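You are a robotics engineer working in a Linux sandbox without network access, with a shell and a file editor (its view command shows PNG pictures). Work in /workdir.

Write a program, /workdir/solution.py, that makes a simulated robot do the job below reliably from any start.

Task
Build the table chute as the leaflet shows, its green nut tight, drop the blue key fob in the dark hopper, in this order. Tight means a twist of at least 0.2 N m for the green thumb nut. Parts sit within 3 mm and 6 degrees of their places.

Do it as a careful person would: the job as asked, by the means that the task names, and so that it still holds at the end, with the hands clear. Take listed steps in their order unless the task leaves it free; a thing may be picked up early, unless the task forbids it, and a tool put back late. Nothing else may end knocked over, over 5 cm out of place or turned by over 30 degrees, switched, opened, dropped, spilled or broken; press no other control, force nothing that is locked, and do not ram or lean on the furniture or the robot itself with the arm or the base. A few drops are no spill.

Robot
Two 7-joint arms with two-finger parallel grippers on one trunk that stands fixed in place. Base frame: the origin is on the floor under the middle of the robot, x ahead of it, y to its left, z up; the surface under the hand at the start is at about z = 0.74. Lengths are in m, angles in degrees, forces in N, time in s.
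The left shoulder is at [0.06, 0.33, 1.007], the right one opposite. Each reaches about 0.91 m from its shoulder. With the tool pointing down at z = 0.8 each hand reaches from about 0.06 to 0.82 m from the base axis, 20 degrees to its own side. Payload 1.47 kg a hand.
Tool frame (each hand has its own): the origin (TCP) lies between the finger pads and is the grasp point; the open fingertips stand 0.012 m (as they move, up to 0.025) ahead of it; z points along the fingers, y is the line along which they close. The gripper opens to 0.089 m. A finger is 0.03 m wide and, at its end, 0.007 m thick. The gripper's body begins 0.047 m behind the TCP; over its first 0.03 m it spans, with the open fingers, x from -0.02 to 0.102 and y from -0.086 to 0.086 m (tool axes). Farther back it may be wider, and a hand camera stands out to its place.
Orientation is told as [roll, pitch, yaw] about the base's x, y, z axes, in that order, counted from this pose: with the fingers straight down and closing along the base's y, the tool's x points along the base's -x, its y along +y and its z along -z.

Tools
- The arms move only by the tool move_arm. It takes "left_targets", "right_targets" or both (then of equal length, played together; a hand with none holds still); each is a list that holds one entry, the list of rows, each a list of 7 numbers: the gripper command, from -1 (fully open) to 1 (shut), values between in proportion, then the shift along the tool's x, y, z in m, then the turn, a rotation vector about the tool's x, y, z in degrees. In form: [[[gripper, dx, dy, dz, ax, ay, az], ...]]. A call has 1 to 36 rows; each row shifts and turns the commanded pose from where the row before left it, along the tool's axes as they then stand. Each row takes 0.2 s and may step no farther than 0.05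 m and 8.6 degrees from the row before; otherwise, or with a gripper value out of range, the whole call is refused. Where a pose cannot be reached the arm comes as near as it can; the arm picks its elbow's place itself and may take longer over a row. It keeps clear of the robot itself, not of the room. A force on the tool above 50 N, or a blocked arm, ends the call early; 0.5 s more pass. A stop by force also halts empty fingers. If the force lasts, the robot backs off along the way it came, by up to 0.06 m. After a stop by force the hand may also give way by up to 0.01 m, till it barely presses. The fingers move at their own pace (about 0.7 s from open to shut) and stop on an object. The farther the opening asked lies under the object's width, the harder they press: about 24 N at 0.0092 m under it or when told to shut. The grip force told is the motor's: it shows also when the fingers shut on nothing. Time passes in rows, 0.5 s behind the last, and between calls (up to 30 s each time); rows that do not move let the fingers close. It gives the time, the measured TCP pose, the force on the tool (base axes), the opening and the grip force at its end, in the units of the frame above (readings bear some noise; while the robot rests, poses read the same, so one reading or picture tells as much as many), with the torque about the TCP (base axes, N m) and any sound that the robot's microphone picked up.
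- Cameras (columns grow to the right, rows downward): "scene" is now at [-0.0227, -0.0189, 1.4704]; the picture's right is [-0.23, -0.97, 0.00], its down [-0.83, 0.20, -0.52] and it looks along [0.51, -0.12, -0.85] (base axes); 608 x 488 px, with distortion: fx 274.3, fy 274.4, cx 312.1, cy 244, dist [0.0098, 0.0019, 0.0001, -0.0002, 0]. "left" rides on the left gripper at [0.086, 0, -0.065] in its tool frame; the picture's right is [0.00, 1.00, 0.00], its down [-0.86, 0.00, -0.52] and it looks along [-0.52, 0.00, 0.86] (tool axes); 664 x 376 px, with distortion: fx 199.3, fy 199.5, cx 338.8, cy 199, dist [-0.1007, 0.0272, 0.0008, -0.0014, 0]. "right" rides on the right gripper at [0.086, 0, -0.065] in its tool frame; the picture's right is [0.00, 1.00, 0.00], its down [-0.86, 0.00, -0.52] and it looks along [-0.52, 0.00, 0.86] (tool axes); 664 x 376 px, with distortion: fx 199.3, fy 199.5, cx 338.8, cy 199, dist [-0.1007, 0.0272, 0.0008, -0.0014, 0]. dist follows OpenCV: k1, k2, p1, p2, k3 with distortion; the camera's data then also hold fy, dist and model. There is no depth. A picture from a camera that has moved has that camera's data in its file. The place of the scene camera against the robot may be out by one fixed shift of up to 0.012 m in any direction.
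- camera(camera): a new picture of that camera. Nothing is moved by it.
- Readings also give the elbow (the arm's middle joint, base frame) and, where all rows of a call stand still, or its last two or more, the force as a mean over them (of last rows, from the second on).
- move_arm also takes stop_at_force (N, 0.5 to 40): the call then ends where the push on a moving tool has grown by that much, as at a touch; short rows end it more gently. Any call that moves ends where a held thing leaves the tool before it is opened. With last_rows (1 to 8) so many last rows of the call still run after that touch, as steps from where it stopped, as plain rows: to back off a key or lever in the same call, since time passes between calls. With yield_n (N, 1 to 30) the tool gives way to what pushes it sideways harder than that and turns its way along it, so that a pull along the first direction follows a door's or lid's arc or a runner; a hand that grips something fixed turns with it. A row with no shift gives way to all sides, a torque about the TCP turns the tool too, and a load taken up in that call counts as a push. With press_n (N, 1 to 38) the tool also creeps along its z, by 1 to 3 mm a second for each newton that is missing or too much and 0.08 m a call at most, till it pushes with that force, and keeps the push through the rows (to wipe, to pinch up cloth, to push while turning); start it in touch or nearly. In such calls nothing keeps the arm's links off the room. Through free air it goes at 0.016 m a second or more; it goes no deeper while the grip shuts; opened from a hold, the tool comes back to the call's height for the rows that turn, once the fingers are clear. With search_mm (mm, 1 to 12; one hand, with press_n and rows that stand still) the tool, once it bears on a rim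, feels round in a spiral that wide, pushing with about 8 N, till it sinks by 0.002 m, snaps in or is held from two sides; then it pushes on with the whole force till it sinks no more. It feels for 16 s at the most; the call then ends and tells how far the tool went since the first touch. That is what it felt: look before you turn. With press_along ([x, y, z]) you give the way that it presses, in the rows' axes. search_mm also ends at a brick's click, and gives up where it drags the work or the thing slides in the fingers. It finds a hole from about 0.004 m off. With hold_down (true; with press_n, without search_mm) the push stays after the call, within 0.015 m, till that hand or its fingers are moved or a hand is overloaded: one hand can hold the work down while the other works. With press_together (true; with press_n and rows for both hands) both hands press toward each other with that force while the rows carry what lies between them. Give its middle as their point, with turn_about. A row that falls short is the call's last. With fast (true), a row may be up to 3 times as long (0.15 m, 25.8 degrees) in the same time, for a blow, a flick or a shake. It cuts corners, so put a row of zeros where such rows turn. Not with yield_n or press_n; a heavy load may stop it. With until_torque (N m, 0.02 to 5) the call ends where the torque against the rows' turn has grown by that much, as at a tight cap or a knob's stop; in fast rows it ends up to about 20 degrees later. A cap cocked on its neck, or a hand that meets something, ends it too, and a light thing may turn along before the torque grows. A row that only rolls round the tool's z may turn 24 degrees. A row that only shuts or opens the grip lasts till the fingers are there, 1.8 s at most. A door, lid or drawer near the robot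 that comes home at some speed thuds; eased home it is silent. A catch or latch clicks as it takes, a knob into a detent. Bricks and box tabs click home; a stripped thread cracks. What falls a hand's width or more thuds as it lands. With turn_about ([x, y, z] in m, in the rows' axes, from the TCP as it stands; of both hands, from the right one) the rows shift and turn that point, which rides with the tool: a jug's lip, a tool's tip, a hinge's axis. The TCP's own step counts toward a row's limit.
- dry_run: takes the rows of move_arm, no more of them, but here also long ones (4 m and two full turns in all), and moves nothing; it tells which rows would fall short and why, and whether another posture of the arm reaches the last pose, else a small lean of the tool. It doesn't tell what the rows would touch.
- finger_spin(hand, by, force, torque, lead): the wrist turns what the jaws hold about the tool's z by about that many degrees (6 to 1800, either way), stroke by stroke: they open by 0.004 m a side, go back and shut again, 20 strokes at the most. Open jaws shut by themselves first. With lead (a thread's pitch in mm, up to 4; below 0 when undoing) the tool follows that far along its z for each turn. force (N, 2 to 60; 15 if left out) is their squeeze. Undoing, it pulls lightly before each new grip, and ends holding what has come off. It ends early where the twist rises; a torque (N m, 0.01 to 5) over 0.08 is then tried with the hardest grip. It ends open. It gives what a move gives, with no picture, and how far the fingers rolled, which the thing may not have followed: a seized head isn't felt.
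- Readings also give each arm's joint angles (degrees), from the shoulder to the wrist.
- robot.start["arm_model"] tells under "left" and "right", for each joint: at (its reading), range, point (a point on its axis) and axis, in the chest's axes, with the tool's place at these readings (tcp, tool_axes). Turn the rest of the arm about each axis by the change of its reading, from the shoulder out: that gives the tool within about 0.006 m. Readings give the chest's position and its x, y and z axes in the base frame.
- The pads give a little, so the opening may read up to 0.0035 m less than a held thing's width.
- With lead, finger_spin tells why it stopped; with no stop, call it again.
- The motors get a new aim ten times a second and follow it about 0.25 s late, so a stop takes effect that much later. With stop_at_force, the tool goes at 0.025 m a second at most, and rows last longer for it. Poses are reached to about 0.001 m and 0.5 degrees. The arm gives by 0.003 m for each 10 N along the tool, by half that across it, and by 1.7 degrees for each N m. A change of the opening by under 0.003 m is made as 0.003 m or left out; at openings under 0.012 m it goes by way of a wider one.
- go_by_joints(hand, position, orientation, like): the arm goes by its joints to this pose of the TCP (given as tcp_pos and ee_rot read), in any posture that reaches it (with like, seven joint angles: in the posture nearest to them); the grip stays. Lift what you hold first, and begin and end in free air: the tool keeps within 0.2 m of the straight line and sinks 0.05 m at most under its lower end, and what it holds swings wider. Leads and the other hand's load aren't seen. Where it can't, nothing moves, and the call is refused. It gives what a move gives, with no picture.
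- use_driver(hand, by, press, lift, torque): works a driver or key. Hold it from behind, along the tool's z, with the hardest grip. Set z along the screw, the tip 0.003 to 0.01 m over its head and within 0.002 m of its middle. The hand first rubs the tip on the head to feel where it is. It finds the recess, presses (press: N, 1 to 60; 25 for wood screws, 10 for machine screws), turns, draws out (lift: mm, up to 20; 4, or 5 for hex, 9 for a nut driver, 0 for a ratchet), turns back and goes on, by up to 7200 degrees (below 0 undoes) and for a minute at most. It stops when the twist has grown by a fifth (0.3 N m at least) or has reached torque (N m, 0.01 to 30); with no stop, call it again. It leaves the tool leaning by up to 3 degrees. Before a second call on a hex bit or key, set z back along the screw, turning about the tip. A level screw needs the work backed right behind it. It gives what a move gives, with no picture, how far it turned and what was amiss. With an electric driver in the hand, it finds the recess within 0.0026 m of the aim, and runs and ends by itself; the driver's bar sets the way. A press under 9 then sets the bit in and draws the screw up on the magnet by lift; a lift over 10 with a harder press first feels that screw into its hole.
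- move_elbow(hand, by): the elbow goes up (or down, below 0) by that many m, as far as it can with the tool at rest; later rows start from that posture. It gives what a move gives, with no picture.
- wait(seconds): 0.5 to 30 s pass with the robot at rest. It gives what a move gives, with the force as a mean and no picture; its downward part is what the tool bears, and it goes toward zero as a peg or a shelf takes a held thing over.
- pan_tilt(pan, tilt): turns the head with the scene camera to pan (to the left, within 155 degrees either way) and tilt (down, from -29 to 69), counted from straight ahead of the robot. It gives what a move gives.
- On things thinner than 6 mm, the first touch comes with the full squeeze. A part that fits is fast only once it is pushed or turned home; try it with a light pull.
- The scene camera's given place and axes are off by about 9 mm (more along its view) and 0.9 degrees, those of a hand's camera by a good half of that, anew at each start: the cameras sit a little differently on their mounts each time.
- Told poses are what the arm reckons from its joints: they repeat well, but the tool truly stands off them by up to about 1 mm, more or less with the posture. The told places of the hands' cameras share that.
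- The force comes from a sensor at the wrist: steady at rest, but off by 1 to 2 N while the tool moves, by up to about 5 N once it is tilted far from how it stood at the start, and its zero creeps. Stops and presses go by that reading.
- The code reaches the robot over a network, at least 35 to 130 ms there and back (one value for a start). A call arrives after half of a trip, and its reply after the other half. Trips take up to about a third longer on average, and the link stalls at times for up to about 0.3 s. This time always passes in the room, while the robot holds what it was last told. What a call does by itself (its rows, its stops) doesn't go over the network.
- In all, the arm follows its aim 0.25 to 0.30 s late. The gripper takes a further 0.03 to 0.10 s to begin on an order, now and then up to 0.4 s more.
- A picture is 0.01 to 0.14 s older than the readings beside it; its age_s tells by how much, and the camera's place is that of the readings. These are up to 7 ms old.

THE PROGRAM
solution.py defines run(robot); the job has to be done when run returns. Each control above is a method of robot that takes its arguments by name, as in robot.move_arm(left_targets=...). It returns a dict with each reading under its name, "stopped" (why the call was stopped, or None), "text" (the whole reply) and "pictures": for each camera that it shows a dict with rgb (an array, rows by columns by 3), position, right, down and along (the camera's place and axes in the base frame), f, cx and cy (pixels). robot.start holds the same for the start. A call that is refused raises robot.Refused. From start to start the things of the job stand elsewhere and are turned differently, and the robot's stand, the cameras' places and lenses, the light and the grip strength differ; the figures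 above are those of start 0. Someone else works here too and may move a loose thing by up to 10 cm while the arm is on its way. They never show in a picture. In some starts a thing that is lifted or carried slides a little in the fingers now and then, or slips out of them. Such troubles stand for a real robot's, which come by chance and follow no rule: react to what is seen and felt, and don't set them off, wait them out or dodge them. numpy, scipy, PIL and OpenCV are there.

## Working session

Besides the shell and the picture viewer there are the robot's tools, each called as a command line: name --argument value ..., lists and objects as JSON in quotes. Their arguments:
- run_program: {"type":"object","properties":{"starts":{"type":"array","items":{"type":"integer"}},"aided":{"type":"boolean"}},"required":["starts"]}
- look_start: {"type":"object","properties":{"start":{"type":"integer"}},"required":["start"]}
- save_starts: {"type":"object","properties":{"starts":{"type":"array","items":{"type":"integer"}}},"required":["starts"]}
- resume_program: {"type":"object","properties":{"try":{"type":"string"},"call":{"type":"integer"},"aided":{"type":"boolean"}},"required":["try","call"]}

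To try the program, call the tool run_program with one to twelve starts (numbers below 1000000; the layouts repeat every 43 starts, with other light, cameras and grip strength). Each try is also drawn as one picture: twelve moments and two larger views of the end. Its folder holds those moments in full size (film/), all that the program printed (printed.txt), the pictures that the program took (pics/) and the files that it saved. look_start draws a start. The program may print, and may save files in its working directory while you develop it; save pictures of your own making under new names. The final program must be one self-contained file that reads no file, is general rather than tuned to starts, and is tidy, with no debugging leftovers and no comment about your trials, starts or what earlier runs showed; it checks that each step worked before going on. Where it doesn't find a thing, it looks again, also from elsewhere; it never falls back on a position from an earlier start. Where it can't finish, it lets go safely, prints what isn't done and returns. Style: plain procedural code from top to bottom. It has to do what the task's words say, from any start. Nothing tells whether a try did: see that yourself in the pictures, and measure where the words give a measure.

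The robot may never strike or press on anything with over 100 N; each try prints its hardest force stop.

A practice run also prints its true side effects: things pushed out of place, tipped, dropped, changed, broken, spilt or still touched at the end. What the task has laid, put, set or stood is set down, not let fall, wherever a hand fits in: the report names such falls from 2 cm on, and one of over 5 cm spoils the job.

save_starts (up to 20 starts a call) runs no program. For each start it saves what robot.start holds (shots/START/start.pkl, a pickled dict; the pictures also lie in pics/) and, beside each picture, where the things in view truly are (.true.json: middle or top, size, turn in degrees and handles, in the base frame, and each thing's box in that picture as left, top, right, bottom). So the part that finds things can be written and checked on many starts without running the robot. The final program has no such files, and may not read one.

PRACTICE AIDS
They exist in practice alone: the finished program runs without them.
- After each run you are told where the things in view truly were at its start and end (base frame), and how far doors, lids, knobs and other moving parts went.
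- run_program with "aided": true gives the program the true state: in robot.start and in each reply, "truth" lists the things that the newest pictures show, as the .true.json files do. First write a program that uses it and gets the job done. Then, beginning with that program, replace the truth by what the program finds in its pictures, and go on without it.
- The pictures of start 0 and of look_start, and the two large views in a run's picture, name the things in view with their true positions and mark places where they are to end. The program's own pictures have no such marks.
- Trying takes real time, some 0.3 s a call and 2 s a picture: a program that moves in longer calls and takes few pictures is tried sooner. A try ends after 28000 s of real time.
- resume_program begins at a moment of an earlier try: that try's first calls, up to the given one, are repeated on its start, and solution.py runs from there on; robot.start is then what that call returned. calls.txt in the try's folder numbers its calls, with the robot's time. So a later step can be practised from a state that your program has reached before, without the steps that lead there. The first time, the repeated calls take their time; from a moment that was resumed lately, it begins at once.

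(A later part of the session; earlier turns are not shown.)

```bash
cd /workdir && cat src/f_motion.py src/g_find.py
```

```text
# ---------------------------------------------------------------- moving a hand

OPEN = 89.0
SIDE = {"left": 1, "right": -1}
GIVE = 0.65 * MM                # how far a press drives the aim past the tool, for each newton
ARMS, GRIPS, READING = {}, {}, {}
AIMS = {}                       # the commanded pose of each tool; rows count from there
BUSY = {"hand": "right"}        # the hand that works; the other one is parked
HELD = {}                       # the name of what the busy hand holds, and its hold on it


def note(reply):
    READING.update(reply)
    return reply


def tool_of(hand):
    spin = Rotation.from_euler("xyz", READING[hand + "_ee_rot"], degrees=True)
    return pose_of(READING[hand + "_tcp_pos"], spin.as_matrix() @ FINGERS_DOWN)


def joints_of(hand):
    return np.array(READING[hand + "_joint angles"], float)


def width_of(hand):
    return READING[hand + "_grip_width"] / MM


def force_of(hand):
    return np.array(READING[hand + "_force"], float)


def between(start, end, share):
    """The pose at this share of the straight way from start to end."""
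    return start @ from_step(share * to_step(inverse(start) @ end))


def row(hand, step=np.zeros(6)):
    return [float(1 - 2 * GRIPS[hand] / OPEN), *map(float, step[:3]), *map(float, np.degrees(step[3:]))]


def send(robot, hand, rows, **guards):
    return note(robot.move_arm(**{hand + "_targets": [rows]}, **guards))


def glide(robot, hand, *targets, pace=0.045, **guards):
    """Moves the tool on straight lines through the targets; tells whether it got there unstopped."""
    poses = [AIMS[hand]]
    for target in targets:
        start = poses[-1]
        distance, angle = apart(start, target)
        count = int(max(distance / pace, angle / 8)) + 1
        poses += [between(start, target, (k + 1) / count) for k in range(count)]
    rows = [row(hand, to_step(inverse(a) @ b)) for a, b in zip(poses, poses[1:])] + [row(hand)] * bool(targets)
    free = all(not send(robot, hand, rows[first:first + 36], **guards)["stopped"] for first in range(0, len(rows), 36))
    distance, angle = apart(poses[-1], tool_of(hand))
    there = free and distance < 0.006 and angle < 4
    AIMS[hand] = poses[-1] if there else tool_of(hand)
    return there


def swing(robot, hand, target, joints, splits=3):
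    """Moves the arm by its joints, in shorter legs if the robot refuses the whole; tells whether it got there."""
    angles = Rotation.from_matrix(target[:3, :3] @ FINGERS_DOWN).as_euler("xyz", degrees=True)
    try:
        reply = note(robot.go_by_joints(hand=hand, position=target[:3, 3].tolist(), orientation=angles.tolist(),
                                        like=joints.tolist()))
    except robot.Refused:
        halfway = (joints_of(hand) + joints) / 2
        legs = ((arm_poses(ARMS[hand], halfway)[0][0], halfway), (target, joints))
        return splits > 0 and all(swing(robot, hand, *leg, splits - 1) for leg in legs)
    AIMS[hand] = tool_of(hand) if reply["stopped"] else target
    return not reply["stopped"]


def press_down(robot, hand, newtons, **guards):
    send(robot, hand, [row(hand)] * 5, press_n=newtons, press_along=(-tool_of(hand)[2, :3]).tolist(), **guards)
    AIMS[hand] = raised(tool_of(hand), -GIVE * np.clip(force_of(hand)[2], 0, newtons))


def set_grip(robot, hand, width):
    GRIPS[hand] = float(np.clip(width, 0, OPEN))
    send(robot, hand, [row(hand)])


def look(robot, hand):
    return make_view(hand, robot.camera(camera=hand)["pictures"][hand], tool_of(hand), width_of(hand))


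def fingers_down(x, y, z, yaw):
    return shift(x, y, z) @ turn("z", yaw) @ pose_of(axes=FINGERS_DOWN)


# ---------------------------------------------------------------- finding the things

TABLE_Z = 0.74
TABLE = (-0.26, 0.38, -0.50, 0.72)      # where things may lie, counted from the plate
SEEN, SURE, CERTAIN = 0.42, 0.55, 0.75  # the support from which on a thing counts as seen, and surely so from afar or close by
FLOORS = {"plate": PLATE_TOP, "pillar board": BOARD_TOP, "print board": BOARD_TOP, "dish": 3.0}
LEAN_DOUBT = {"guard": 0.02, "dish": 0.02, "sign": 0.15, "fob": 0.15}     # the support that a free tilt has to gain
COLOURS = {"full pillar board": "grey", "full print board": "grey", "guard": "orange", "nut": "green", "sign": "green",
           "fob": "blue", "hopper": "dark", "low section": "dark", "medium section": "dark", "high section": "dark"}


def calibrate(views, names, reaches, with_pads=True):
    """Fits the cameras' mounts and the places of some standing things to all the views together.

    The hands' own open fingers, which stand close to the lenses, tell a shifted camera from a turned one.
    """
    size = 12 + 6 * len(names)
    stiffness, drift = np.zeros((size, size)), np.zeros(size)
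    for k in range(0, size, 6):
        stiffness[k:k + 6, k:k + 6] = stiffness_of((6, 6, 6), (0.5, 0.5, 0.5)) if k < 12 else STANDING
    drift[:12] = np.concatenate([to_step(MOUNTS[hand]) for hand in HANDS])
    for reach in reaches:
        parts = []
        for view in views:
            found = [edge_equations(view, MODELS[name], PLACES[name], reach, blockers_for(name)) for name in names]
            if with_pads and view["width"] > OPEN - 0.6:
                found.append(edge_equations(view, OPEN_PADS, view["tool"], reach + 1, in_hand=True))
            for k, (offsets, weights, thing, camera) in enumerate(found):
                slopes, first = np.zeros((len(offsets), size + 6)), 6 * HANDS.index(view["hand"])
                slopes[:, first:first + 6], slopes[:, 12 + 6 * k:18 + 6 * k] = camera, thing
                parts.append((offsets, weights, slopes[:, :size]))
        step = robust_step(*(np.concatenate(column) for column in zip(*parts)), stiffness, drift, reach)
        drift += step
        for k, hand in enumerate(HANDS):
            MOUNTS[hand] = MOUNTS[hand] @ from_step(step[6 * k:6 * k + 6])
        for k, name in enumerate(names):
            PLACES[name] = nudged(MODELS[name], PLACES[name], step[12 + 6 * k:18 + 6 * k])


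def find_plate(views):
    tiles = [shift(x, y, TABLE_Z) @ turn("z", yaw) for x in np.arange(0.3, 0.8, 0.12)
             for y in np.arange(-0.6, 0.3, 0.12) for yaw in (-5, 0, 5)]
    model = MODELS["plate"]
    best = sweep(model, tiles, views, 0.06, 0.008, blur=2.0)[0][1]
    best = sweep(model, [best @ turn("z", yaw) for yaw in range(-4, 5, 2)], views, 0.012, 0.003, blur=2.0)[0][1]
    PLACES["plate"] = fit(model, best, views, STANDING, reaches=(6, 4, 3))


def unexplained(view, colour):
    """The view with all that the known things explain masked out, for a search by colour or (None) by edges."""
    clear = view["clear"].copy()
    for name, pose in PLACES.items():
        model = MODELS[name]
        if not colour:
            for x, y in visible_edges(view, model, pose)[1]:
                cv2.circle(clear, (int(x + 0.5), int(y + 0.5)), 2, 0, -1)
        for piece in np.split(model["corners"], model["cuts"]):
            if name != "dish" and (name not in FLOORS or colour == "grey" or piece[:, 2].min() > 0):
                piece = carry(inverse(eye_of(view)) @ pose, piece)
                rim = (piece + np.linspace(0, 1, 7)[:, None, None, None] * (piece[:, None] - piece)).reshape(-1, 3)
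                if np.sum(rim[:, 2] > 0.03) > 2:
                    cv2.fillConvexPoly(clear, cv2.convexHull(project(view, rim[rim[:, 2] > 0.03]).astype(np.int32)), 0)
    return clear


def table_grid(stride, near):
    """Points that cover the table, and which of them lie close enough to where a thing was."""
    grid = np.mgrid[TABLE[0]:TABLE[1]:stride, TABLE[2]:TABLE[3]:stride, 0:1]
    floor = carry(PLACES["plate"], grid.reshape(3, -1).T)
    wanted = np.full(len(floor), True) if near is None else np.linalg.norm(floor[:, :2] - near[:2], axis=1) < 0.15 + stride
    return floor, grid.shape[1:3], wanted


def coloured_spots(views, colour, size, height, near):
    """The likeliest places for a blob of this colour and size, as (x, y)."""
    floor, shape, wanted = table_grid(0.004, near)
    total, weight = np.zeros(len(floor)), 0.3
    for view in views:
        clear = unexplained(view, colour)
        nearness = np.minimum(1, (0.5 / np.linalg.norm(floor - eye_of(view)[:3, 3], axis=1)) ** 3)
        for share in (0.3, 0.7):
            pixels = pixels_of(view, floor + share * height * UP)
            counts = nearness * look_up(clear, pixels)
            total, weight = total + counts * look_up(colour_map(view, colour), pixels), weight + counts
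    votes = (total / weight).reshape(shape)
    votes = np.subtract(*(cv2.GaussianBlur(votes, (0, 0), share * size / 0.004) for share in (0.3, 0.7)))
    votes[[0, -1]], votes[:, [0, -1]] = 1, 1
    peaks = np.flatnonzero(((votes >= cv2.dilate(votes, np.ones((7, 7)))) & (votes > 0.02) & (votes < 1)).ravel() & wanted)
    peaks = peaks[np.argsort(-votes.ravel()[peaks])][:6]
    return floor[[peak for peak in peaks if votes.flat[peak] > 0.3 * votes.flat[peaks[0]]], :2]


def nearest_views(views, point, count=5):
    """The views that show a point from closest."""
    round_it = point + box(-1, 1, -1, 1, -1, 1) * 0.015
    showing = [view for view in views if look_up(view["clear"], pixels_of(view, round_it)).sum() > 1]
    return sorted(showing, key=lambda view: np.linalg.norm(eye_of(view)[:3, 3] - point))[:count]


def ground_under(spot):
    """The point under a spot on which a thing would rest: on the table, the plate, a board or in the dish."""
    heights = [TABLE_Z]
    for name, top in FLOORS.items():
        if name in PLACES:
            x, y, _ = carry(inverse(PLACES[name]), np.r_[spot[:2], TABLE_Z])
            if depth_in(BODIES[name], np.array([[x, y, MM]]))[0] < 0:
                heights.append(PLACES[name][2, 3] + top * MM)
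    return np.r_[spot[:2], max(heights)]


def set_at(name, pose, ground):
    """A pose on level ground, moved to bring the thing's middle over this point of the ground."""
    return shift(*(ground[:2] - middle_of(name, pose)[:2]), ground[2]) @ pose


def middle_of(name, pose=None):
    return carry(PLACES[name] if pose is None else pose, MODELS[name]["middle"])


def clearances(name, pose):
    """How high each edge sample of a thing lies over the table or over the low things under it."""
    points, heights = carry(pose, MODELS[name]["points"]), TABLE_Z + np.arange(1, 25) * MM
    columns = (points[:, None] * (1, 1, 0) + heights[:, None] * UP).reshape(-1, 3)
    inside = np.zeros(len(columns), bool)
    for other, place in PLACES.items():
        body, local = BODIES[other], carry(inverse(place), columns)
        close = (np.abs(local - body["middle"]) < body["half"]).all(axis=1) & (other != name)
        inside[close] |= depth_in(body, local[close]) < -0.9 * MM
    gaps = points[:, 2] - np.where(inside.reshape(len(points), -1), heights + MM, TABLE_Z).max(axis=1)
    return np.maximum(gaps, np.percentile(gaps, 1.5))


def rested(name, pose):
    """The pose nearby in which a thing lies lowest on what is under it."""
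    x, y, _ = (carry(pose, MODELS[name]["points"]) - middle_of(name, pose)).T
    step = linprog((1, 0, 0), -np.c_[np.ones(len(x)), y, -x], clearances(name, pose),
                   bounds=[(None, None), (-0.5, 0.5), (-0.5, 0.5)]).x
    return nudged(MODELS[name], pose, np.r_[0, 0, step, 0])


def colour_shares(name, pose, views, blockers=(), in_hand=False):
    """For each view that has the pose in sight, how much of it shows the thing's colour; [1] unless that is a bright one."""
    if COLOURS.get(name) not in ("green", "blue", "orange"):
        return [1.0]
    outlines = [(view, visible_edges(view, MODELS[name], pose, blockers, in_hand)[1]) for view in views]
    return [look_up(colour_map(view, COLOURS[name]), 0.7 * pixels + 0.3 * pixels.mean(axis=0)).mean()
            for view, pixels in outlines if len(pixels) > 5] or [0.0]


def doubt_about(name, pose, views):
    """What speaks against a pose besides its edges: that it is sunk in something, or lacks the thing's bright colour."""
    return min(2 * np.mean(clearances(name, pose) < -2.5 * MM), 0.2) + max(0.5 - max(colour_shares(name, pose, views)), 0)


def settle(name, pose, views, reaches=(5, 3, 2, 2), may_lean=False):
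    """Fits a thing at its present height and tilt, and propped up or freely if it may lean; gives (support, pose)."""
    model, blockers = MODELS[name], blockers_for(name)
    views = nearest_views(views, middle_of(name, pose))
    if not views:
        return 0.0, pose
    pose = fit(model, pose, views, ROUND if is_round(name, pose) else STANDING, blockers, reaches)
    options = [(0, pose)]
    if may_lean and clearances(name, pose).min() < -2 * MM:
        for _ in range(2):
            pose = fit(model, rested(name, pose), views, STANDING, blockers, reaches)
        options.append((0, pose))
    if may_lean or name in ("guard", "dish"):
        options.append((LEAN_DOUBT.get(name, 0.07), fit(model, pose, views, LOOSE, blockers, reaches[:2] + reaches)))
    return max(((support(model, pose, views, blockers) - doubt - (may_lean and doubt_about(name, pose, views)), pose)
                for doubt, pose in options), key=lambda entry: entry[0])


def is_round(name, pose):
    return name in ("nut", "dish") and abs(pose[2, 2]) > 0.99


def is_possible(name, pose, views):
    """Whether a thing at this pose cuts through no other and shows its colour where it is in sight."""
    shares = colour_shares(name, pose, nearest_views(views, middle_of(name, pose)), blockers_for(name))
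    return name == "dish" or max(shares) > 0.7 and room_for(MODELS[name], pose, [name, "leaflet", "dish", "table"], 0) > -0.005


def likely_spots(name, views, stance, near):
    """The points of the ground where the thing may be in this stance, by its colour or by its edges, likeliest first."""
    model = MODELS[name]
    size = np.ptp(carry(stance, model["corners"]), axis=0)
    if name in COLOURS:
        return [ground_under(spot) for spot in coloured_spots(views, COLOURS[name], size[:2].mean(), size[2], near)]
    turned = [turn("z", yaw) @ stance for yaw in range(0, 1 if name == "dish" else 90 if size[2] > size[0] else 180, 15)]
    floor, _, wanted = table_grid(0.08, near)
    bare = [dict(view, blur=1.2, edges=edge_field(view, 1.2) * unexplained(view, None)[..., None]) for view in views]
    tiles = [sweep(model, [set_at(name, pose, ground) for pose in turned], nearest_views(bare, ground),
                   0.04, 0.004, blur=1.2, samples=60)[0] for ground in map(ground_under, floor[wanted] + (0.04, 0.04, 0))]
    return [ground_under(middle_of(name, pose)) for _, pose in sorted(tiles, key=lambda entry: -entry[0])[:10]]


def sightings(name, views, stance, near):
    """Places where the thing may be in this stance, as (support, pose)."""
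    model, coloured = MODELS[name], name in COLOURS
    size = np.ptp(carry(stance, model["corners"]), axis=0)
    yaws = range(0, 360, 6 if size.max() > 0.17 else 10) if coloured else range(0, 90 if size[2] > size[0] else 180, 10)
    turned = [turn("z", yaw) @ stance for yaw in ([0] if is_round(name, stance) else yaws)]
    span, found = max(0.35 * size[:2].max(), 0.009) if coloured else 0.008, []
    for ground in likely_spots(name, views, stance, near):
        rough = sweep(model, [set_at(name, pose, ground) for pose in turned], nearest_views(views, ground),
                      span, max(span / 9, 0.002), blockers_for(name), 1.5 if coloured else 1.0)
        found += [(*settle(name, pose, views, may_lean=near is not None), pose) for _, pose in rough[:2]]
    found = [entry for entry in found if is_possible(name, entry[1], views)]
    if found and coloured and name != "nut":
        pose = max(found, key=lambda entry: entry[0])[2]
        middle = pose[:3, 3] if name == "hopper" else middle_of(name, pose)
        found += [settle(name, shift(*middle) @ turn("z", yaw) @ shift(*-middle) @ pose, views, may_lean=near is not None)
                  for yaw in (90, 180, 270)]
    return [entry[:2] for entry in found]


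def leaning_sightings(name, views, near):
    """Places where the thing may lean on something, as (support, pose)."""
    model, found = MODELS[name], []
    turned = [turn("z", yaw) @ stance for stance in leanings_of(name) for yaw in range(0, 360, 15)]
    for ground in likely_spots(name, views, STANCES[name][1], near)[:2]:
        close, span = nearest_views(views, ground, 4), max(0.35 * model["radius"], 0.012)
        rough = sweep(model, [set_at(name, pose, ground) for pose in turned], close, span, span / 5, blur=2.0, samples=60)
        for _, pose in rough[:30 if close else 0]:
            pose = fit(model, pose, close, LOOSE, blockers_for(name), (7, 5, 4, 3, 2, 2))
            found.append((support(model, pose, close, blockers_for(name)) - 0.07 - doubt_about(name, pose, close), pose))
    return [entry for entry in found if is_possible(name, entry[1], views)]


def right_way_up(pose, views):
    """The sign's pose, turned over if its white lettering lies in its lower half."""
    middle, balance = MODELS["sign"]["middle"], 0
    face = np.mgrid[-20:21:4, 0:1, -11:12].reshape(3, -1).T * MM
    for view in nearest_views(views, carry(pose, middle)):
        side = np.sign(carry(inverse(pose), eye_of(view)[:3, 3])[1]) * MODELS["sign"]["half"][1]
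        balance += look_up(view["image"], pixels_of(view, carry(pose, middle + face + (0, side, 0))))[:, 0] @ face[:, 2]
    return pose if balance > 0 else pose @ turned_over("sign")


def find(name, views, near=None, guesses=()):
    """Looks for a thing at the guessed poses, then in one stance after the other; notes its place if it is there.

    Near is given with close views of that place, and there the thing may also lean. The nut looks the same
    from both ends, so it keeps the end up that it had in the first guess.
    """
    PLACES.pop(name, None)
    rivals = [other for other in PILLAR_UNDER if name in PILLAR_UNDER and other != name and other not in PLACES]
    guessed = [settle(name, pose, views, may_lean=near is not None) for pose in guesses]
    best, place = max([(SEEN, None)] + guessed, key=lambda entry: entry[0])
    for k, stance in enumerate(STANCES[name] + [None] * (near is not None)):
        if best > (SURE if near is None else CERTAIN) and (name != "guard" or k == 0):
            break
        found = leaning_sightings(name, views, near) if stance is None else sightings(name, views, stance, near)
        for backing, pose in sorted(found, key=lambda entry: -entry[0]):
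            if backing > best and all(settle(other, pose, views)[0] < backing for other in rivals):
                best, place = backing, pose
    if place is None:
        return False
    if name in PILLAR_HEIGHT and abs(place[2, 2]) < 0.9:
        along = [settle(name, place @ shift(z=z * MM), views, may_lean=near is not None) for z in range(-24, 25, 6)]
        place = max([(best, place)] + along, key=lambda entry: entry[0])[1]
    if name == "nut" and place[:3, 2] @ (guesses[0][:3, 2] if guesses else UP) < 0:
        place = place @ turned_over(name)
    PLACES[name] = right_way_up(place, views) if name == "sign" and place[2, 2] < 0.9 else place
    return True


def follow(name, views, least=SEEN):
    """Fits a known thing anew; tells whether it is still about there."""
    backing, pose = settle(name, PLACES[name], views)
    if backing > least:
        PLACES[name] = pose
    return backing > least


def find_board(board, views):
    """Finds a board by its outline with its racks full."""
    known = {name: PLACES.pop(name) for name in (board, *RACKED[board]) if name in PLACES}
    found = find("full " + board, views)
    PLACES.update(known)
    if found:
        PLACES[board] = PLACES.pop("full " + board)
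    return found


def find_leaflet(views):
    tiles = [PLACES["plate"] @ shift(0.3, y) @ turn("z", yaw) for y in (-0.16, 0, 0.16) for yaw in range(-21, 22, 3)]
    best = sweep(MODELS["leaflet"], tiles, views, 0.08, 0.008, blur=2.0)[0][1]
    PLACES["leaflet"] = fit(MODELS["leaflet"], best, views, STANDING, reaches=(6, 4, 3, 2))


def find_the_rest(views):
    """Notes the places of the things that are still missing, and refines all places and the cameras' mounts."""
    for board, racked in RACKED.items():
        if board not in PLACES and find_board(board, views):
            for name, x in racked.items():
                backing, pose = settle(name, PLACES[board] @ shift(x * MM, 0, BOARD_TOP * MM), views, (2,))
                if backing > 0.35:
                    PLACES[name] = pose
    for name in ("guard", "nut", "hopper", "high section", "medium section", "low section", "dish", "sign", "fob",
                 "tall pillar", "medium pillar", "short pillar"):
        if name not in PLACES:
            find(name, views)
    calibrate(views, [name for name in PLACES if name not in ("dish", "guard", "leaflet")], (3, 2, 2))
    for name in {"dish", "guard"} & set(PLACES):
        follow(name, views)
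```

```bash
cd /workdir && cat src/h_plan.py
```

```text
# ---------------------------------------------------------------- where the parts belong, and how they are held

ORDER = ("short pillar", "medium pillar", "tall pillar", "low section", "medium section", "high section",
         "hopper", "nut", "guard", "sign", "fob")
SOCKET_DEPTH, SOCKET_BACK = 14.0, 6.8    # a section's socket: how deep it is, and how far uphill of the middle
STAND_OFF, LIFT = 0.08, 0.04        # a hand looks from so far behind its grip, and lifts by so much
HOVER = 0.012                       # a held part is looked at so high over the mouth of its seat
PITCH, THREAD, TIGHT = 0.001, 0.0055, 0.2       # the nut's pitch, its way down the stud, and its twist when tight
NUT_OPENING, OVER_ARM = 36.0, 0.0035            # between strokes: the opening, and the fingers' height over the hopper's arm
MOST_TILT = 72                      # how far (degrees) the fingers may point away from straight down
FAILED = []                         # the hands and tool poses with which this step has gone wrong


def seat_of(name):
    """A part's place on the plate, and how far it goes in (m)."""
    if name in SOCKET_Y:
        x, y, z, yaw, depth = 0, SOCKET_Y[name], PLATE_TOP, 0, 18
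    elif name in PILLAR_UNDER:
        pillar = PILLAR_UNDER[name]
        x, y, yaw, depth = 0, SOCKET_Y[pillar] - SOCKET_BACK, -90, SOCKET_DEPTH
        z = PLATE_TOP + PILLAR_HEIGHT[pillar] - depth
    else:
        x, y, z, yaw, depth = {"hopper": (MAST_X - HOPPER_HOLE, MAST_Y, MAST_TOP, -90, STUD_TOP - MAST_TOP),
                               "nut": (MAST_X, MAST_Y, MAST_TOP + HOPPER_ARM, 0, STUD_TOP - MAST_TOP - HOPPER_ARM),
                               "guard": (*GUARD_SLOT, PLATE_TOP, 0, 17.5), "sign": (*SIGN_SLOT, PLATE_TOP, -90, 11),
                               "fob": (MAST_X - HOPPER_HOLE, MAST_Y, MAST_TOP + 12, 45, HOPPER_RIM - 12)}[name]
    return shift(x * MM, y * MM, z * MM) @ turn("z", yaw), depth * MM


def hover_over(move):
    """Where the held thing waits over its goal; a section keeps clear of the one below it."""
    aside = 0.004 * PLACES["plate"][:3, 1] * (move["home"] and move["name"] in PILLAR_UNDER)
    return shift(*aside) @ raised(move["goal"], move["rise"])


def likenesses(name):
    """The turns of a part that make no difference to the job."""
    middle = MODELS[name]["middle"]
    if name in SOCKET_Y:
        turns = [turn("z", yaw) @ turn("x", flip) for yaw in range(0, 360, 90) for flip in (0, 180)]
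    elif name == "fob":
        turns = [turn("z", yaw) @ turn("x", flip) for yaw in range(0, 360, 45) for flip in (0, 90, 180, 270)]
    else:
        turns = [turn("z", yaw) for yaw in range(0, 360, {"nut": 15, "sign": 180}.get(name, 360))]
    return [shift(*middle) @ pose @ shift(*-middle) for pose in turns]


def homes_of(name):
    return [PLACES["plate"] @ seat_of(name)[0] @ pose for pose in likenesses(name)]


def pinches_of(name):
    """Where a part can be pinched (mm): (closing axis, width, middle of the pinch, reach past it, demerit)."""
    x, y, z = np.eye(3)
    if name in PILLAR_HEIGHT:
        return [(axis, 19.8, (0, 0, height), past, demerit)
                for end, past, demerit in ((20, 17, 0), (13, 11, 0.7), (13, 2, 2.5), (13, -4, 4))
                for height in (end, PILLAR_HEIGHT[name] - end) for axis in (x, y)]
    if name in PILLAR_UNDER:
        top, length = {"low section": (43, 64.8), "medium section": (47, 64.8), "high section": (66, 68)}[name]
        return ([(y, 55.6, (offset, 0, top - max(offset, 0) / 2), 12, abs(offset) / 15) for offset in (0, -12, 12, -21, 21)]
                + [(y, 55.6, (offset, 0, 18), 12, 2) for offset in (16, -16)]
                + [(y, 2.8, (0, side, top + 5), 9, 5) for side in (26.4, -26.4)]
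                + [(x, length, (32.4 - length / 2, side, 22), 12, 4) for side in (20, -20)])
    funnel = [turn("z", yaw)[:3, :3] for yaw in (0, 180, 270)]
    return {"hopper": [(x, 32, (0, along, 7), 5.5, abs(along - HOPPER_HOLE) / 12) for along in (HOPPER_HOLE, 72, 62)]
                      + [(side @ (0.907, 0, -0.421), 3.3, side @ (35.9, 0, 36), 8, 8) for side in funnel],
            "nut": [(turn("z", yaw)[:3, 0], 27.2, (0, 0, 8), 3.5, 0) for yaw in range(0, 180, 15)],
            "guard": [(x, 58, (0, 0.454 * (along - 54.2), along), 9, 0) for along in (52, 58, 64, 70, 76)]
                     + [(x, 40.2, (0, 0, along), 7, 1.5) for along in (12, 22, 30)],
            "sign": [(x, 60, (0, across, 26), 9, abs(across) / 12) for across in (0, 6, -6, 10, -10)] + [(y, 4.8, (0, 0, 26), 9, 0)],
            "fob": [(y, 5.6, (0, 0, 13), 6, 0), (z, 18.6, (0, 0, 9.3), 4, 0), (x, 44.6, (0, 0, 12), 5, 2)]}[name]


def tilt_of(tool):
    return np.degrees(np.arccos(np.clip(-tool[2, 2], -1, 1)))


def pad_contact(name, hold, width):
    """The area (mm2) in which the lesser pad touches the part."""
    patch = np.mgrid[-15:16, 0:1, fingertip(width) - 34.5:fingertip(width)].reshape(3, -1).T
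    return min(np.sum(depth_in(MODELS[name], carry(hold, (patch + (0, side * (width / 2 - 0.8), 0)) * MM)) < 0)
               for side in (1, -1))


def grips_for(name, pose):
    """The ways to hold a thing that lies at this pose. A grip's hold is the tool's pose in the thing's frame."""
    floor = max(carry(pose, MODELS[name]["corners"])[:, 2].min(), TABLE_Z)
    grips = []
    for across, width, middle, past, demerit in pinches_of(name):
        if abs(pose[2, :3] @ across) > 0.75:
            continue
        first = unit(across[2] * across - UP) if abs(across[2]) < 0.5 else np.array([1.0, 0, 0])
        tips = box(-15.5, 15.5, -width / 2 - 7, width / 2 + 7, fingertip(width), fingertip(width)) * MM
        for angle in np.radians(np.arange(0, 360, 10)):
            along = first * np.cos(angle) + np.cross(across, first) * np.sin(angle)
            tool = pose @ pose_of((middle + along * (past - fingertip(width))) * MM,
                                  np.c_[np.cross(across, along), across, along])
            if tilt_of(tool) > MOST_TILT:
                continue
            sunk = floor + 1.2 * MM - carry(tool, tips)[:, 2].min()
            if sunk > 0 and abs(tool[2, 0]) > 0.1:
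                tool = tool @ shift(x=np.clip(sunk / tool[2, 0], -8 * MM, 8 * MM))
                sunk = floor + 1.2 * MM - carry(tool, tips)[:, 2].min()
            for lift in {max(sunk + extra * MM, 0) for extra in ((0, 3, 6.5) if name in ("guard", "sign", "fob") else (0,))}:
                hold = inverse(pose) @ raised(tool, lift)
                area = pad_contact(name, hold, width)
                if area >= 12:
                    flaw = demerit + 15 / area ** 0.5 - 0.4
                    grips += [{"name": name, "hold": hold @ turn("z", roll), "width": width, "flaw": flaw} for roll in (0, 180)
                              if gap_between(MODELS[name], np.eye(4), hand_model(width + 3), hold @ turn("z", roll), MM) > 0]
    return grips


# ---------------------------------------------------------------- room and reach

def gap_between(model, pose, other, other_pose, enough):
    """The distance between two solids, or enough if it is more than that."""
    gap, to_other = enough, inverse(other_pose) @ pose
    for a, b, to_b in ((other, model, inverse(to_other)), (model, other, to_other)):
        if (np.abs(carry(to_b, a["middle"]) - b["middle"]) > b["half"] + np.abs(to_b[:3, :3]) @ a["half"] + enough).any():
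            break
        points = carry(to_b, a["points"])
        points = points[(np.abs(points - b["middle"]) < b["half"] + enough).all(axis=1)]
        if len(points):
            gap = min(gap, depth_in(b, points).min())
    return gap


def room_for(model, pose, skip=(), enough=0.03):
    """How far a solid at this pose is from the table and from all things but those to skip."""
    gaps = [gap_between(model, pose, BODIES[name], place, enough) for name, place in PLACES.items() if name not in skip]
    return min(gaps + [enough] + [carry(pose, model["corners"])[:, 2].min() - TABLE_Z] * ("table" not in skip))


def forearm_room(hand, joints):
    """How far the wrist and the forearm are from the table and all things."""
    _, elbows, wrists = arm_poses(ARMS[hand], joints)
    points = wrists + np.linspace(0, 0.8, 7)[:, None] * (elbows - wrists)
    gaps = [depth_in(BODIES[name], carry(inverse(place), points)).min() for name, place in PLACES.items()]
    return min(gaps + [points[:, 2].min() - TABLE_Z]) - 0.055


def openings(width):
    """The openings (mm) with which a hand may come to a thing of this width or leave it, widest first."""
    return [min(max(width + extra, 13), OPEN) for extra in (20, 12, 7)]


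def reach_cost(hand, tool, ways):
    """What it costs the arm to reach this pose and the ends of the ways that lead to it; inf if it can't."""
    joints, cost = best_posture(ARMS[hand], tool)
    for way in ways:
        if joints is not None:
            cost = max(cost, best_posture(ARMS[hand], shift(*way) @ tool, joints)[1])
    return 0.35 * cost + (tilt_of(tool) / 35) ** 2


def crowding(hand, tool, grip, way, ways_out):
    """What the nearness of other things costs a hand at a grip, as (cost, opening, way out).

    The shut hand has to pass along the way, and the open one along one of the ways out. With the thing
    already in the hand, the fingers may brush what is beside it.
    """
    name, shut, leeway = grip["name"], hand_model(grip["width"]), 0.003 * bool(HELD)
    joints = best_posture(ARMS[hand], tool)[0]
    best = (np.inf, None, None)
    if room_for(shut, tool, [name]) + leeway < 0.7 * MM or forearm_room(hand, joints) < 0.005:
        return best
    passing = min(room_for(shut, shift(*way * share) @ tool, [name]) for share in (0.15, 0.4, 0.7, 1))
    for k, opening in enumerate(openings(grip["width"])):
        for way_out in ways_out:
            poses = [shift(*way_out * share) @ raised(tool, 0.005) for share in (0, 0.15, 0.35, 0.65, 1)]
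            room = min([passing] + [room_for(hand_model(opening), pose, [name]) for pose in poses]) + leeway
            if room > 1.5 * MM:
                best = min(best, (0.5 * k + (5 * MM / room) ** 2, opening, way_out), key=lambda entry: entry[0])
            if room - leeway > 7 * MM:
                return best
    return best


def ways_back(hand, tool):
    """The straight ways between a grip and the pose from which the hand looks at it."""
    ways = [-STAND_OFF * tool[:3, 2]] + [STAND_OFF * UP] * int(tilt_of(tool) > 5)
    return [way for way in ways if np.isfinite(reach_cost(hand, tool, [way]))]


def stop_cost(hand, grip, pose, rise, known, exact):
    """What it costs to take or leave a thing at this pose, as (cost, opening, way out); by reach alone unless exact."""
    tool = pose @ grip["hold"]
    if tilt_of(tool) > MOST_TILT:
        return np.inf, None, None
    key = (hand, exact, round(grip["width"]), np.round(tool * 1e4).astype(int).tobytes())
    if key not in known:
        failures = sum(hand == other and np.less(apart(tool, failed), (0.015, 25)).all() for other, failed in FAILED)
        cost = reach_cost(hand, tool, [rise * UP]) + 3 * failures if failures < 4 else np.inf
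        known[key] = (cost, None, None)
        if exact and np.isfinite(cost):
            extra, opening, way = crowding(hand, tool, grip, rise * UP, ways_back(hand, tool))
            known[key] = (cost + extra, opening, way)
    return known[key]


def screwed(axis, degrees):
    """The motion of the nut when it is screwed down by so many degrees about the upright through a point."""
    return shift(*axis) @ shift(z=-PITCH * degrees / 360) @ turn("z", -degrees) @ shift(*-axis)


def stroke_from(hand, tool):
    """How far (degrees) the hand can screw the nut down from this pose without letting go."""
    joints, axis = best_posture(ARMS[hand], tool)[0], homes_of("nut")[0][:3, 3]
    for degrees in range(0, 180, 15):
        turned = screwed(axis, degrees + 15) @ tool
        posture, cost = best_posture(ARMS[hand], turned, joints)
        if (cost > 7 or np.abs(posture - joints).max() > 30 or forearm_room(hand, posture) < 0.005
                or room_for(hand_model(NUT_OPENING), turned, ["nut"]) < 0.0015):
            return degrees
        joints = posture
    return 180


def seating_cost(hand, grip, goal, known):
    """What it costs to press a part home in a makeshift or slanting grip, or to screw the nut down in short strokes."""
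    tool = goal @ grip["hold"]
    if grip["name"] != "nut":
        return max(grip["flaw"] - 2.5, 0) ** 2 / 2 + (max(tilt_of(tool) - 50, 0) / 4) ** 2
    key = (hand, np.round(tool * 1e4).astype(int).tobytes())
    if key not in known:
        known[key] = stroke_from(hand, tool)
    return 180 / known[key] if known[key] >= 30 else np.inf


def best_goal(hand, grip, goals, known, limit=np.inf, onward=None):
    """The best of the goals, each a (pose, rise), for a thing in this grip, if it costs less than the limit."""
    best = None
    options = [(stop_cost(hand, grip, goal, rise, known, False)[0], k) for k, (goal, rise) in enumerate(goals)]
    for least, k in sorted(options):
        if not least < limit:
            break
        goal, rise = goals[k]
        cost, *going = stop_cost(hand, grip, goal, rise, known, True)
        if cost < limit and onward:
            cost += onward(hand, grip, goal, known)
        if cost < limit:
            best, limit = {**grip, "cost": cost, "hand": hand, "goal": goal, "rise": rise, "going": going}, cost
    return best


def best_move(name, pose, goals, known, onward=None, enough=0.0):
    """The best hand and grip to bring a thing from its pose to one of the goals, or None.

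    Onward tells what is still to pay from a goal on. The search ends early at a cost that is low enough.
    """
    best, limit = None, np.inf
    grips = [grip for grip in grips_for(name, pose) if any(tilt_of(goal @ grip["hold"]) <= MOST_TILT for goal, _ in goals)]
    starts = [(grip["flaw"] + 0.3 * (hand != BUSY["hand"]), hand, grip) for grip in grips for hand in HANDS]
    starts = [(cost + stop_cost(hand, grip, pose, LIFT, known, False)[0], cost, hand, grip) for cost, hand, grip in starts]
    for least, cost, hand, grip in sorted(starts, key=lambda entry: entry[0]):
        if not least < limit or limit < enough:
            break
        if len(goals) == 1 and not best_goal(hand, grip, goals, known, limit - least):
            continue
        taking, *coming = stop_cost(hand, grip, pose, LIFT, known, True)
        move = best_goal(hand, grip, goals, known, limit - cost - taking, onward) if cost + taking < limit else None
        if move:
            limit = cost + taking + move["cost"]
            best = {**move, "cost": limit, "coming": coming}
    return best


# ---------------------------------------------------------------- choosing the next move

EASY = 10.0                         # a move that costs less needs no search for a better way
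TABLE_FRONT = -0.22                 # nothing is set down or pushed nearer to the robot, counted from the plate
NUDGE, DISH_WALL = 0.028, 0.061     # how far the dish gives way; how far from its middle shut fingers meet its wall
SHOVED = []                         # the things that have been pushed aside; the dish gives way once at most


def home_goals(name):
    return [(home, seat_of(name)[1] + HOVER) for home in homes_of(name)]


def lies_level(name, pose):
    return max(pose[2, :3] @ stance[2, :3] for stance in STANCES[name]) > np.cos(np.radians(2))


def move_home(name, pose, known, enough=0.0):
    """The best move that brings a part from this pose straight to its place, or None. A leaning part is held less truly."""
    move = best_move(name, pose, home_goals(name), known, seating_cost, enough)
    leans = name not in ("guard", "fob") and not lies_level(name, pose)
    return move and {**move, "home": True, "cost": move["cost"] + EASY * leans}


def table_stances(name):
    """Ways to set a thing down, in groups: its usual stance, its other ones, tilts from which it tips upright,
    and stances a little over the table, for when the fingers reach it first."""
    tilts = [resting_on(name, -(turn(axis, degrees) @ STANCES[name][0])[2, :3]) for axis in "xy" for degrees in (30, -30, 55, -55)]
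    squat = name in ("nut", "hopper", *PILLAR_UNDER)
    stances = STANCES[name][:2 if name == "guard" else None]
    return stances[:1], stances[1:], tilts * squat, [raised(stance, 0.006) for stance in stances]


def on_table(name, pose):
    return carry(inverse(PLACES["plate"]) @ pose, MODELS[name]["corners"])[:, 0].min() > TABLE_FRONT


def rests_for(name, stances):
    """Goals on the table in these stances, turned all ways, on free spots that are handy for both arms."""
    model, plate = MODELS[name], PLACES["plate"]
    spots = carry(plate, np.mgrid[-0.19:0.2:0.015, -0.38:0.62:0.02, 0:1].reshape(3, -1).T)
    room = np.min([depth_in(BODIES[other], carry(inverse(place), spots + height * UP))
                   for other, place in PLACES.items() if other != name for height in (0.004, 0.03)], axis=0)
    merit = np.minimum(room, model["radius"] + 0.05) - 0.25 * np.linalg.norm(spots[:, :2] - (0.42, 0), axis=1)
    spots = spots[[k for k in np.argsort(-merit) if room[k] > model["half"].min() + 0.025]]
    goals = []
    for turned in (turn("z", yaw) @ stance for stance in stances for yaw in range(0, 360, 45)):
        chosen = []
        for spot in spots:
            if len(chosen) < 2 and all(np.linalg.norm(spot - other) > 0.15 for other in chosen):
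                goal = set_at(name, turned, ground_under(spot))
                elsewhere = name not in PLACES or np.greater(apart(goal, PLACES[name]), (0.05, 40)).any()
                if elsewhere and on_table(name, goal) and room_for(model, goal, [name, "table"]) > 0.02:
                    chosen.append(spot)
                    goals.append((goal, 0.02))
    return goals


def move_by_table(name, known, onward_needed=True):
    """The best move to a rest on the table from which the part can go home, or at least stands better."""
    costs, usual = {}, STANCES[name][0][2, :3]

    def onward(hand, grip, goal, known):
        if goal.tobytes() not in costs:
            move = lies_level(name, goal) and move_home(name, goal, known, EASY / 2)
            turned_up = goal[2, :3] @ usual - PLACES[name][2, :3] @ usual
            costs[goal.tobytes()] = move["cost"] if move else 40 - 5 * turned_up if turned_up > 0.3 else np.inf
        return 3 + costs[goal.tobytes()]

    for stances in table_stances(name):
        move = best_move(name, PLACES[name], rests_for(name, stances), known, onward if onward_needed else None, 2 * EASY)
        if move:
            return {**move, "home": False}
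    return None


def goal_for_held(move, keep):
    """Plans anew for the held thing: to the same end if that is to be kept and can be reached, else to a rest."""
    name, hand, grip = move["name"], move["hand"], {**move, "hold": HELD["hold"]}
    best = None
    if keep and move["home"]:
        best = best_goal(hand, grip, home_goals(name), {}, onward=seating_cost)
    elif keep:
        best = best_goal(hand, grip, [(move["goal"], move["rise"])], {})
    for stances in table_stances(name):
        best = best or best_goal(hand, {**grip, "home": False}, rests_for(name, stances), {})
    return best


def loose_near(name, places):
    """The other loose things that lie near these places, nearest first."""
    gaps = {other: min(np.linalg.norm((middle_of(other) - place)[:2]) for place in places)
            for other in ORDER + ("dish",) if other in PLACES and other not in BUILT + [name]}
    return sorted((other for other in gaps if gaps[other] < 0.17), key=gaps.get)


def taking_cost(name, pose):
    move = best_move(name, pose, [(pose, LIFT)], {}, enough=EASY)
    return move["cost"] if move else np.inf


def shut_in_by(name):
    """A later part that the hands would hardly get at once this one is home, or None."""
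    place, home = PLACES[name], homes_of(name)[0]
    for other in loose_near(name, [middle_of(name, home)]):
        if other != "dish":
            PLACES[name] = home
            later = taking_cost(other, PLACES[other])
            PLACES[name] = place
            if later > EASY and later > taking_cost(other, PLACES[other]) + 3:
                return other
    return None


def in_the_way(name, cost):
    """The loose thing without which a part could go home for much less than this cost, or None."""
    for other in loose_near(name, [middle_of(name), middle_of(name, homes_of(name)[0])]):
        place = PLACES.pop(other)
        move = move_home(name, PLACES[name], {}, EASY) or cost == np.inf and move_by_table(name, {})
        PLACES[other] = place
        if move and move["cost"] + 6 < cost:
            return other
    return None


def best_shove(name, tools, way, slack, length):
    """The best hand and tool pose for shut fingers to come up to a thing by the slack and push it on, or None."""
    options, push = [], way * (slack + length)
    for tool in tools:
        if min(room_for(hand_model(0), shift(*push * share) @ tool, [name]) for share in (0, 0.5, 1)) > 0.7 * MM:
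            for hand in HANDS:
                cost = reach_cost(hand, tool, [push, STAND_OFF * UP])
                if np.isfinite(cost):
                    extra, _, way_out = crowding(hand, raised(tool, 0.005), {"name": name, "width": 0}, push, ways_back(hand, tool))
                    options.append({"name": name, "hand": hand, "tool": tool, "way": way, "slack": slack, "length": length,
                                    "way out": way_out, "cost": cost + extra})
    return min((option for option in options if np.isfinite(option["cost"])), key=lambda option: option["cost"], default=None)


def shove_dish(name):
    """The push against its inner wall that slides the dish a little away from where a part lies or belongs, or None."""
    ends = [middle_of(name), middle_of(name, homes_of(name)[0])]
    away = unit(min(((middle_of("dish") - end) * (1, 1, 0) for end in ends), key=np.linalg.norm))
    way = max((turn("z", yaw)[:3, :3] @ away for yaw in (0, 20, -20, 40, -40)),
              key=lambda way: room_for(BODIES["dish"], shift(*way * NUDGE) @ PLACES["dish"], ["dish", "plate", "table"], 0.005))
    x, y, z = middle_of("dish") + way * 0.035 + (0, 0, fingertip(0) * MM - 0.024)
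    tools = [fingers_down(x, y, z, np.degrees(np.arctan2(way[1], way[0])) + side) for side in (90, -90)]
    return best_shove("dish", tools, way, DISH_WALL - 0.035, NUDGE)


def poised_behind(name, tool, way):
    """The tool pose, moved to bring its shut fingertips just over the ground and just behind a thing, seen along a way."""
    tips = carry(tool, box(-15.5, 15.5, -7, 7, fingertip(0), fingertip(0)) * MM)
    tip, lowest = np.r_[tips[:, :2].mean(axis=0), tips[:, 2].min()], carry(PLACES[name], MODELS[name]["corners"])[:, 2].min()
    for back in np.arange(0.012, 0.12, 0.004):
        x, y, z = ground_under(middle_of(name) - back * way)
        poised = shift(*np.array([x, y, max(z, lowest) + 1.5 * MM]) - tip) @ tool
        if gap_between(MODELS[name], PLACES[name], hand_model(0), poised, 0.004) > 0.003:
            break
    return poised


def shove_free(name):
    """The push that brings a part out to where it can be gripped or, failing that, farther from the chute; or None."""
    place, runs = PLACES[name], []
    least = min(room_for(MODELS[name], raised(place, 0.002), [name, "table"]), MM) - MM
    for way in (turn("z", yaw)[:3, 0] for yaw in range(0, 360, 30)):
        for length in np.arange(0.01, 0.061, 0.01):
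            end = shift(*way * length) @ place
            if room_for(MODELS[name], raised(end, 0.002), [name, "table"]) < least or not (on_table(name, end) or way[0] > 0.4):
                break
            if round(length / 0.01) % 2 == 0:
                off_chute = abs(carry(inverse(PLACES["plate"]), middle_of(name, end))[0])
                runs.append((min(taking_cost(name, end), 30) - 40 * min(off_chute, 0.12) - 40 * length, length, way))
    for _, length, way in sorted(runs, key=lambda entry: entry[0]):
        for tilt in (0, 25, 45, 60):
            tools = [turn("z", yaw) @ turn("y", tilt) @ fingers_down(0, 0, 0, roll)
                     for yaw in range(0, 360, 30) for roll in range(0, 360 if tilt else 1, 90)]
            shove = best_shove(name, [poised_behind(name, tool, way) for tool in tools], way, 0.005, length)
            if shove:
                return shove
    return None


def next_move(name):
    """The move that brings a part home or, where that is hard, the move or push that makes it easier; or None."""
    other = shut_in_by(name)
    aside = other and move_by_table(other, {}, False)
    if aside:
        return aside
    known = {}
    move = move_home(name, PLACES[name], known)
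    if move is None or move["cost"] > EASY:
        options = [option for option in (move, move_by_table(name, known)) if option]
        move = min(options, key=lambda option: option["cost"], default=None)
        other = in_the_way(name, move["cost"] if move else np.inf)
        if other == "dish":
            aside = other not in SHOVED and shove_dish(name)
        elif other:
            aside = move_by_table(other, {}, False)
    return aside or move or move_by_table(name, known, False) or SHOVED.count(name) < 4 and shove_free(name) or None
```

```bash
cd /workdir && cat src/i_route.py
```

```text
# ---------------------------------------------------------------- routes through free air

MARGIN = 0.02


def held_pose(tool):
    return tool @ inverse(HELD["hold"])


def room_at(hand, tool, joints):
    """How far the arm, its hand and what it holds are from the table and all things."""
    solids = [(hand_model(width_of(hand)), tool)] + ([(BODIES[HELD["name"]], held_pose(tool))] if HELD else [])
    return min([room_for(model, pose, enough=MARGIN) for model, pose in solids] + [forearm_room(hand, joints)])


def ladder(hand, tool, joints):
    """Poses that lead up and away from a pose step by step, each with its joint angles."""
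    rungs, room = [(tool, joints)], room_at(hand, tool, joints)
    while len(rungs) < 11 and tool[2, 3] < 1.22:
        inward = unit((ARMS[hand]["shoulder"] - tool[:3, 3]) * (1, 1, 0))
        aside, options = np.cross(UP, inward), []
        for rank, way in enumerate((UP, -tool[:3, 2], UP + inward, UP - inward, inward, aside, -aside, -inward)):
            step = 0.04 * unit(way)
            posture = best_posture(ARMS[hand], shift(*step) @ tool, joints)[0]
            if posture is not None and np.abs(posture - joints).max() < 45:
                rooms = [room_at(hand, shift(*step * share) @ tool, posture) for share in (0.3, 0.65, 1)]
                options.append((min(*rooms, room + MM, 0.008) - rank * 0.1 * MM, rooms[-1], step, posture))
                if min(rooms) >= min(room, 0.008):
                    break
        least, reached, step, posture = max(options, key=lambda entry: entry[0], default=(-np.inf,) * 4)
        if least < min(room - MM, 0.003):
            break
        tool, joints, room = shift(*step) @ tool, posture, reached
        rungs.append((tool, joints))
    return rungs


def swing_is_clear(hand, start, end, leeway):
    """Whether the arm keeps its margin on the way between two postures, and the tool its leeway from the straight line."""
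    path = np.linspace(start, end, int(np.abs(end - start).max() / 2.5) + 2)
    tools = arm_poses(ARMS[hand], path)[0]
    places = tools[:, :3, 3]
    line = np.linspace(places[0], places[-1], 30)
    if (places[:, 2].min() < min(places[0, 2], places[-1, 2]) - leeway
            or np.linalg.norm(places[:, None] - line, axis=2).min(axis=1).max() > 0.13 + leeway):
        return False
    coarse_first = sorted(range(len(path)), key=lambda k: (k not in (0, len(path) - 1), k % 5))
    return all(room_at(hand, tools[k], path[k]) >= MARGIN for k in coarse_first)


def swings_between(hand, start, end, detour, leeway):
    """Clear swings from one posture to another as (pose, joints), straight or by way of a high pose; else None."""
    arm = ARMS[hand]
    last = (arm_poses(arm, end)[0][0], end)
    if not detour:
        return [last] if swing_is_clear(hand, start, end, leeway) else None
    halfway = (start + end) / 2
    for height in (1.1, 1.2, 1.28):
        tool = arm_poses(arm, halfway)[0][0]
        tool = within_reach(hand, raised(tool, max(height - tool[2, 3], 0)))
        joints = best_posture(arm, tool, halfway)[0]
        if joints is not None and swing_is_clear(hand, start, joints, leeway) and swing_is_clear(hand, joints, end, leeway):
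            return [(tool, joints), last]
    return None


def within_reach(hand, tool):
    """The pose, drawn level toward the middle of the arm's reach till the arm gets there with ease."""
    for _ in range(40):
        if best_posture(ARMS[hand], tool)[1] < 5:
            break
        tool = shift(*0.02 * unit(np.array([0.4, SIDE[hand] * 0.3, tool[2, 3]]) - tool[:3, 3])) @ tool
    return tool


def route_to(hand, target):
    """The lowest clear route as (poses to climb through, swings, poses to sink through), or None."""
    joints = best_posture(ARMS[hand], target)[0]
    if joints is None or room_at(hand, target, joints) < -0.003:
        return None
    out, back = ladder(hand, tool_of(hand), joints_of(hand)), ladder(hand, target, joints)
    free_out, free_back = ([k for k, rung in enumerate(rungs) if room_at(hand, *rung) >= MARGIN] for rungs in (out, back))
    pairs = sorted(((i, j) for i in free_out for j in free_back), key=lambda pair: pair[0] ** 2 + pair[1] ** 2)
    for detour, leeway in ((False, 0.04), (True, 0.04), (False, 0.25), (True, 0.25)):
        for i, j in pairs[::-1][:12] if detour else pairs:
            swings = swings_between(hand, out[i][1], back[j][1], detour, leeway)
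            if swings:
                return ([pose for pose, _ in out[1:i + 1]], swings[:-1] + [back[j]], [pose for pose, _ in back[:j][::-1]])
    return None


def travel(robot, hand, target):
    """Brings the tool to the target through free air; tells whether it got there unstopped."""
    distance, angle = apart(tool_of(hand), target)
    if distance < 0.012 and angle < 8:
        return glide(robot, hand, target, stop_at_force=6)
    route = route_to(hand, target)
    if route is None:
        return False
    climb, swings, sink = route
    return (glide(robot, hand, *climb) and all(swing(robot, hand, *stage) for stage in swings)
            and glide(robot, hand, *sink[:-1]) and glide(robot, hand, *sink[-1:], stop_at_force=6))


def park(robot, hand):
    """Puts a hand up and aside, turned as it needs the least motion."""
    spots = [fingers_down(0.27, SIDE[hand] * 0.55, 1.13, yaw) for yaw in range(0, 360, 30)]
    spots.sort(key=lambda spot: best_posture(ARMS[hand], spot, joints_of(hand))[1])
    return any(travel(robot, hand, spot) for spot in spots[:3])


def use(robot, hand):
    """Makes this hand the busy one; tells whether the other is out of its way."""
    if BUSY["hand"] != hand and park(robot, BUSY["hand"]):
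        BUSY["hand"] = hand
    return BUSY["hand"] == hand


# ---------------------------------------------------------------- looking round

SURVEYS = (((0.225,), 1.08, 0.10, 0), ((0.12, 0.36), 1.0, 0.07, 40), ((0.08, 0.25, 0.42), 0.95, 0.04, 20))


def nearest_hand(spot):
    return min(HANDS, key=lambda hand: np.linalg.norm(ARMS[hand]["shoulder"] - spot))


def look_round(robot, hand, spot, height, back, twist=0):
    """Views of a spot on the table from four sides."""
    views = []
    if use(robot, hand):
        set_grip(robot, hand, OPEN)
        bearing = np.degrees(np.arctan2(*(spot - ARMS[hand]["shoulder"])[1::-1])) + twist
        turns = (50, 135, 225, 310) if SIDE[hand] * joints_of(hand)[6] < 0 else (310, 225, 135, 50)
        for degrees in turns:
            tool = fingers_down(*spot[:2], height, bearing + SIDE[hand] * degrees) @ shift(x=back)
            while room_for(hand_model(OPEN), within_reach(hand, tool)) < MARGIN and tool[2, 3] < 1.15:
                tool = raised(tool, 0.03)
            if travel(robot, hand, within_reach(hand, tool)):
                views.append(look(robot, hand))
    return views


def survey(robot, distances, height, back, twist):
    """Views of the whole table, each half by the hand on its side, at these distances from the plate's middle."""
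    views = []
    for hand in sorted(HANDS, key=lambda hand: hand != BUSY["hand"]):
        for distance in distances:
            spot = carry(PLACES["plate"], np.array([0.03, 0.075 + SIDE[hand] * distance, 0]))
            views += look_round(robot, hand, spot, height, back, twist)
    return views
```

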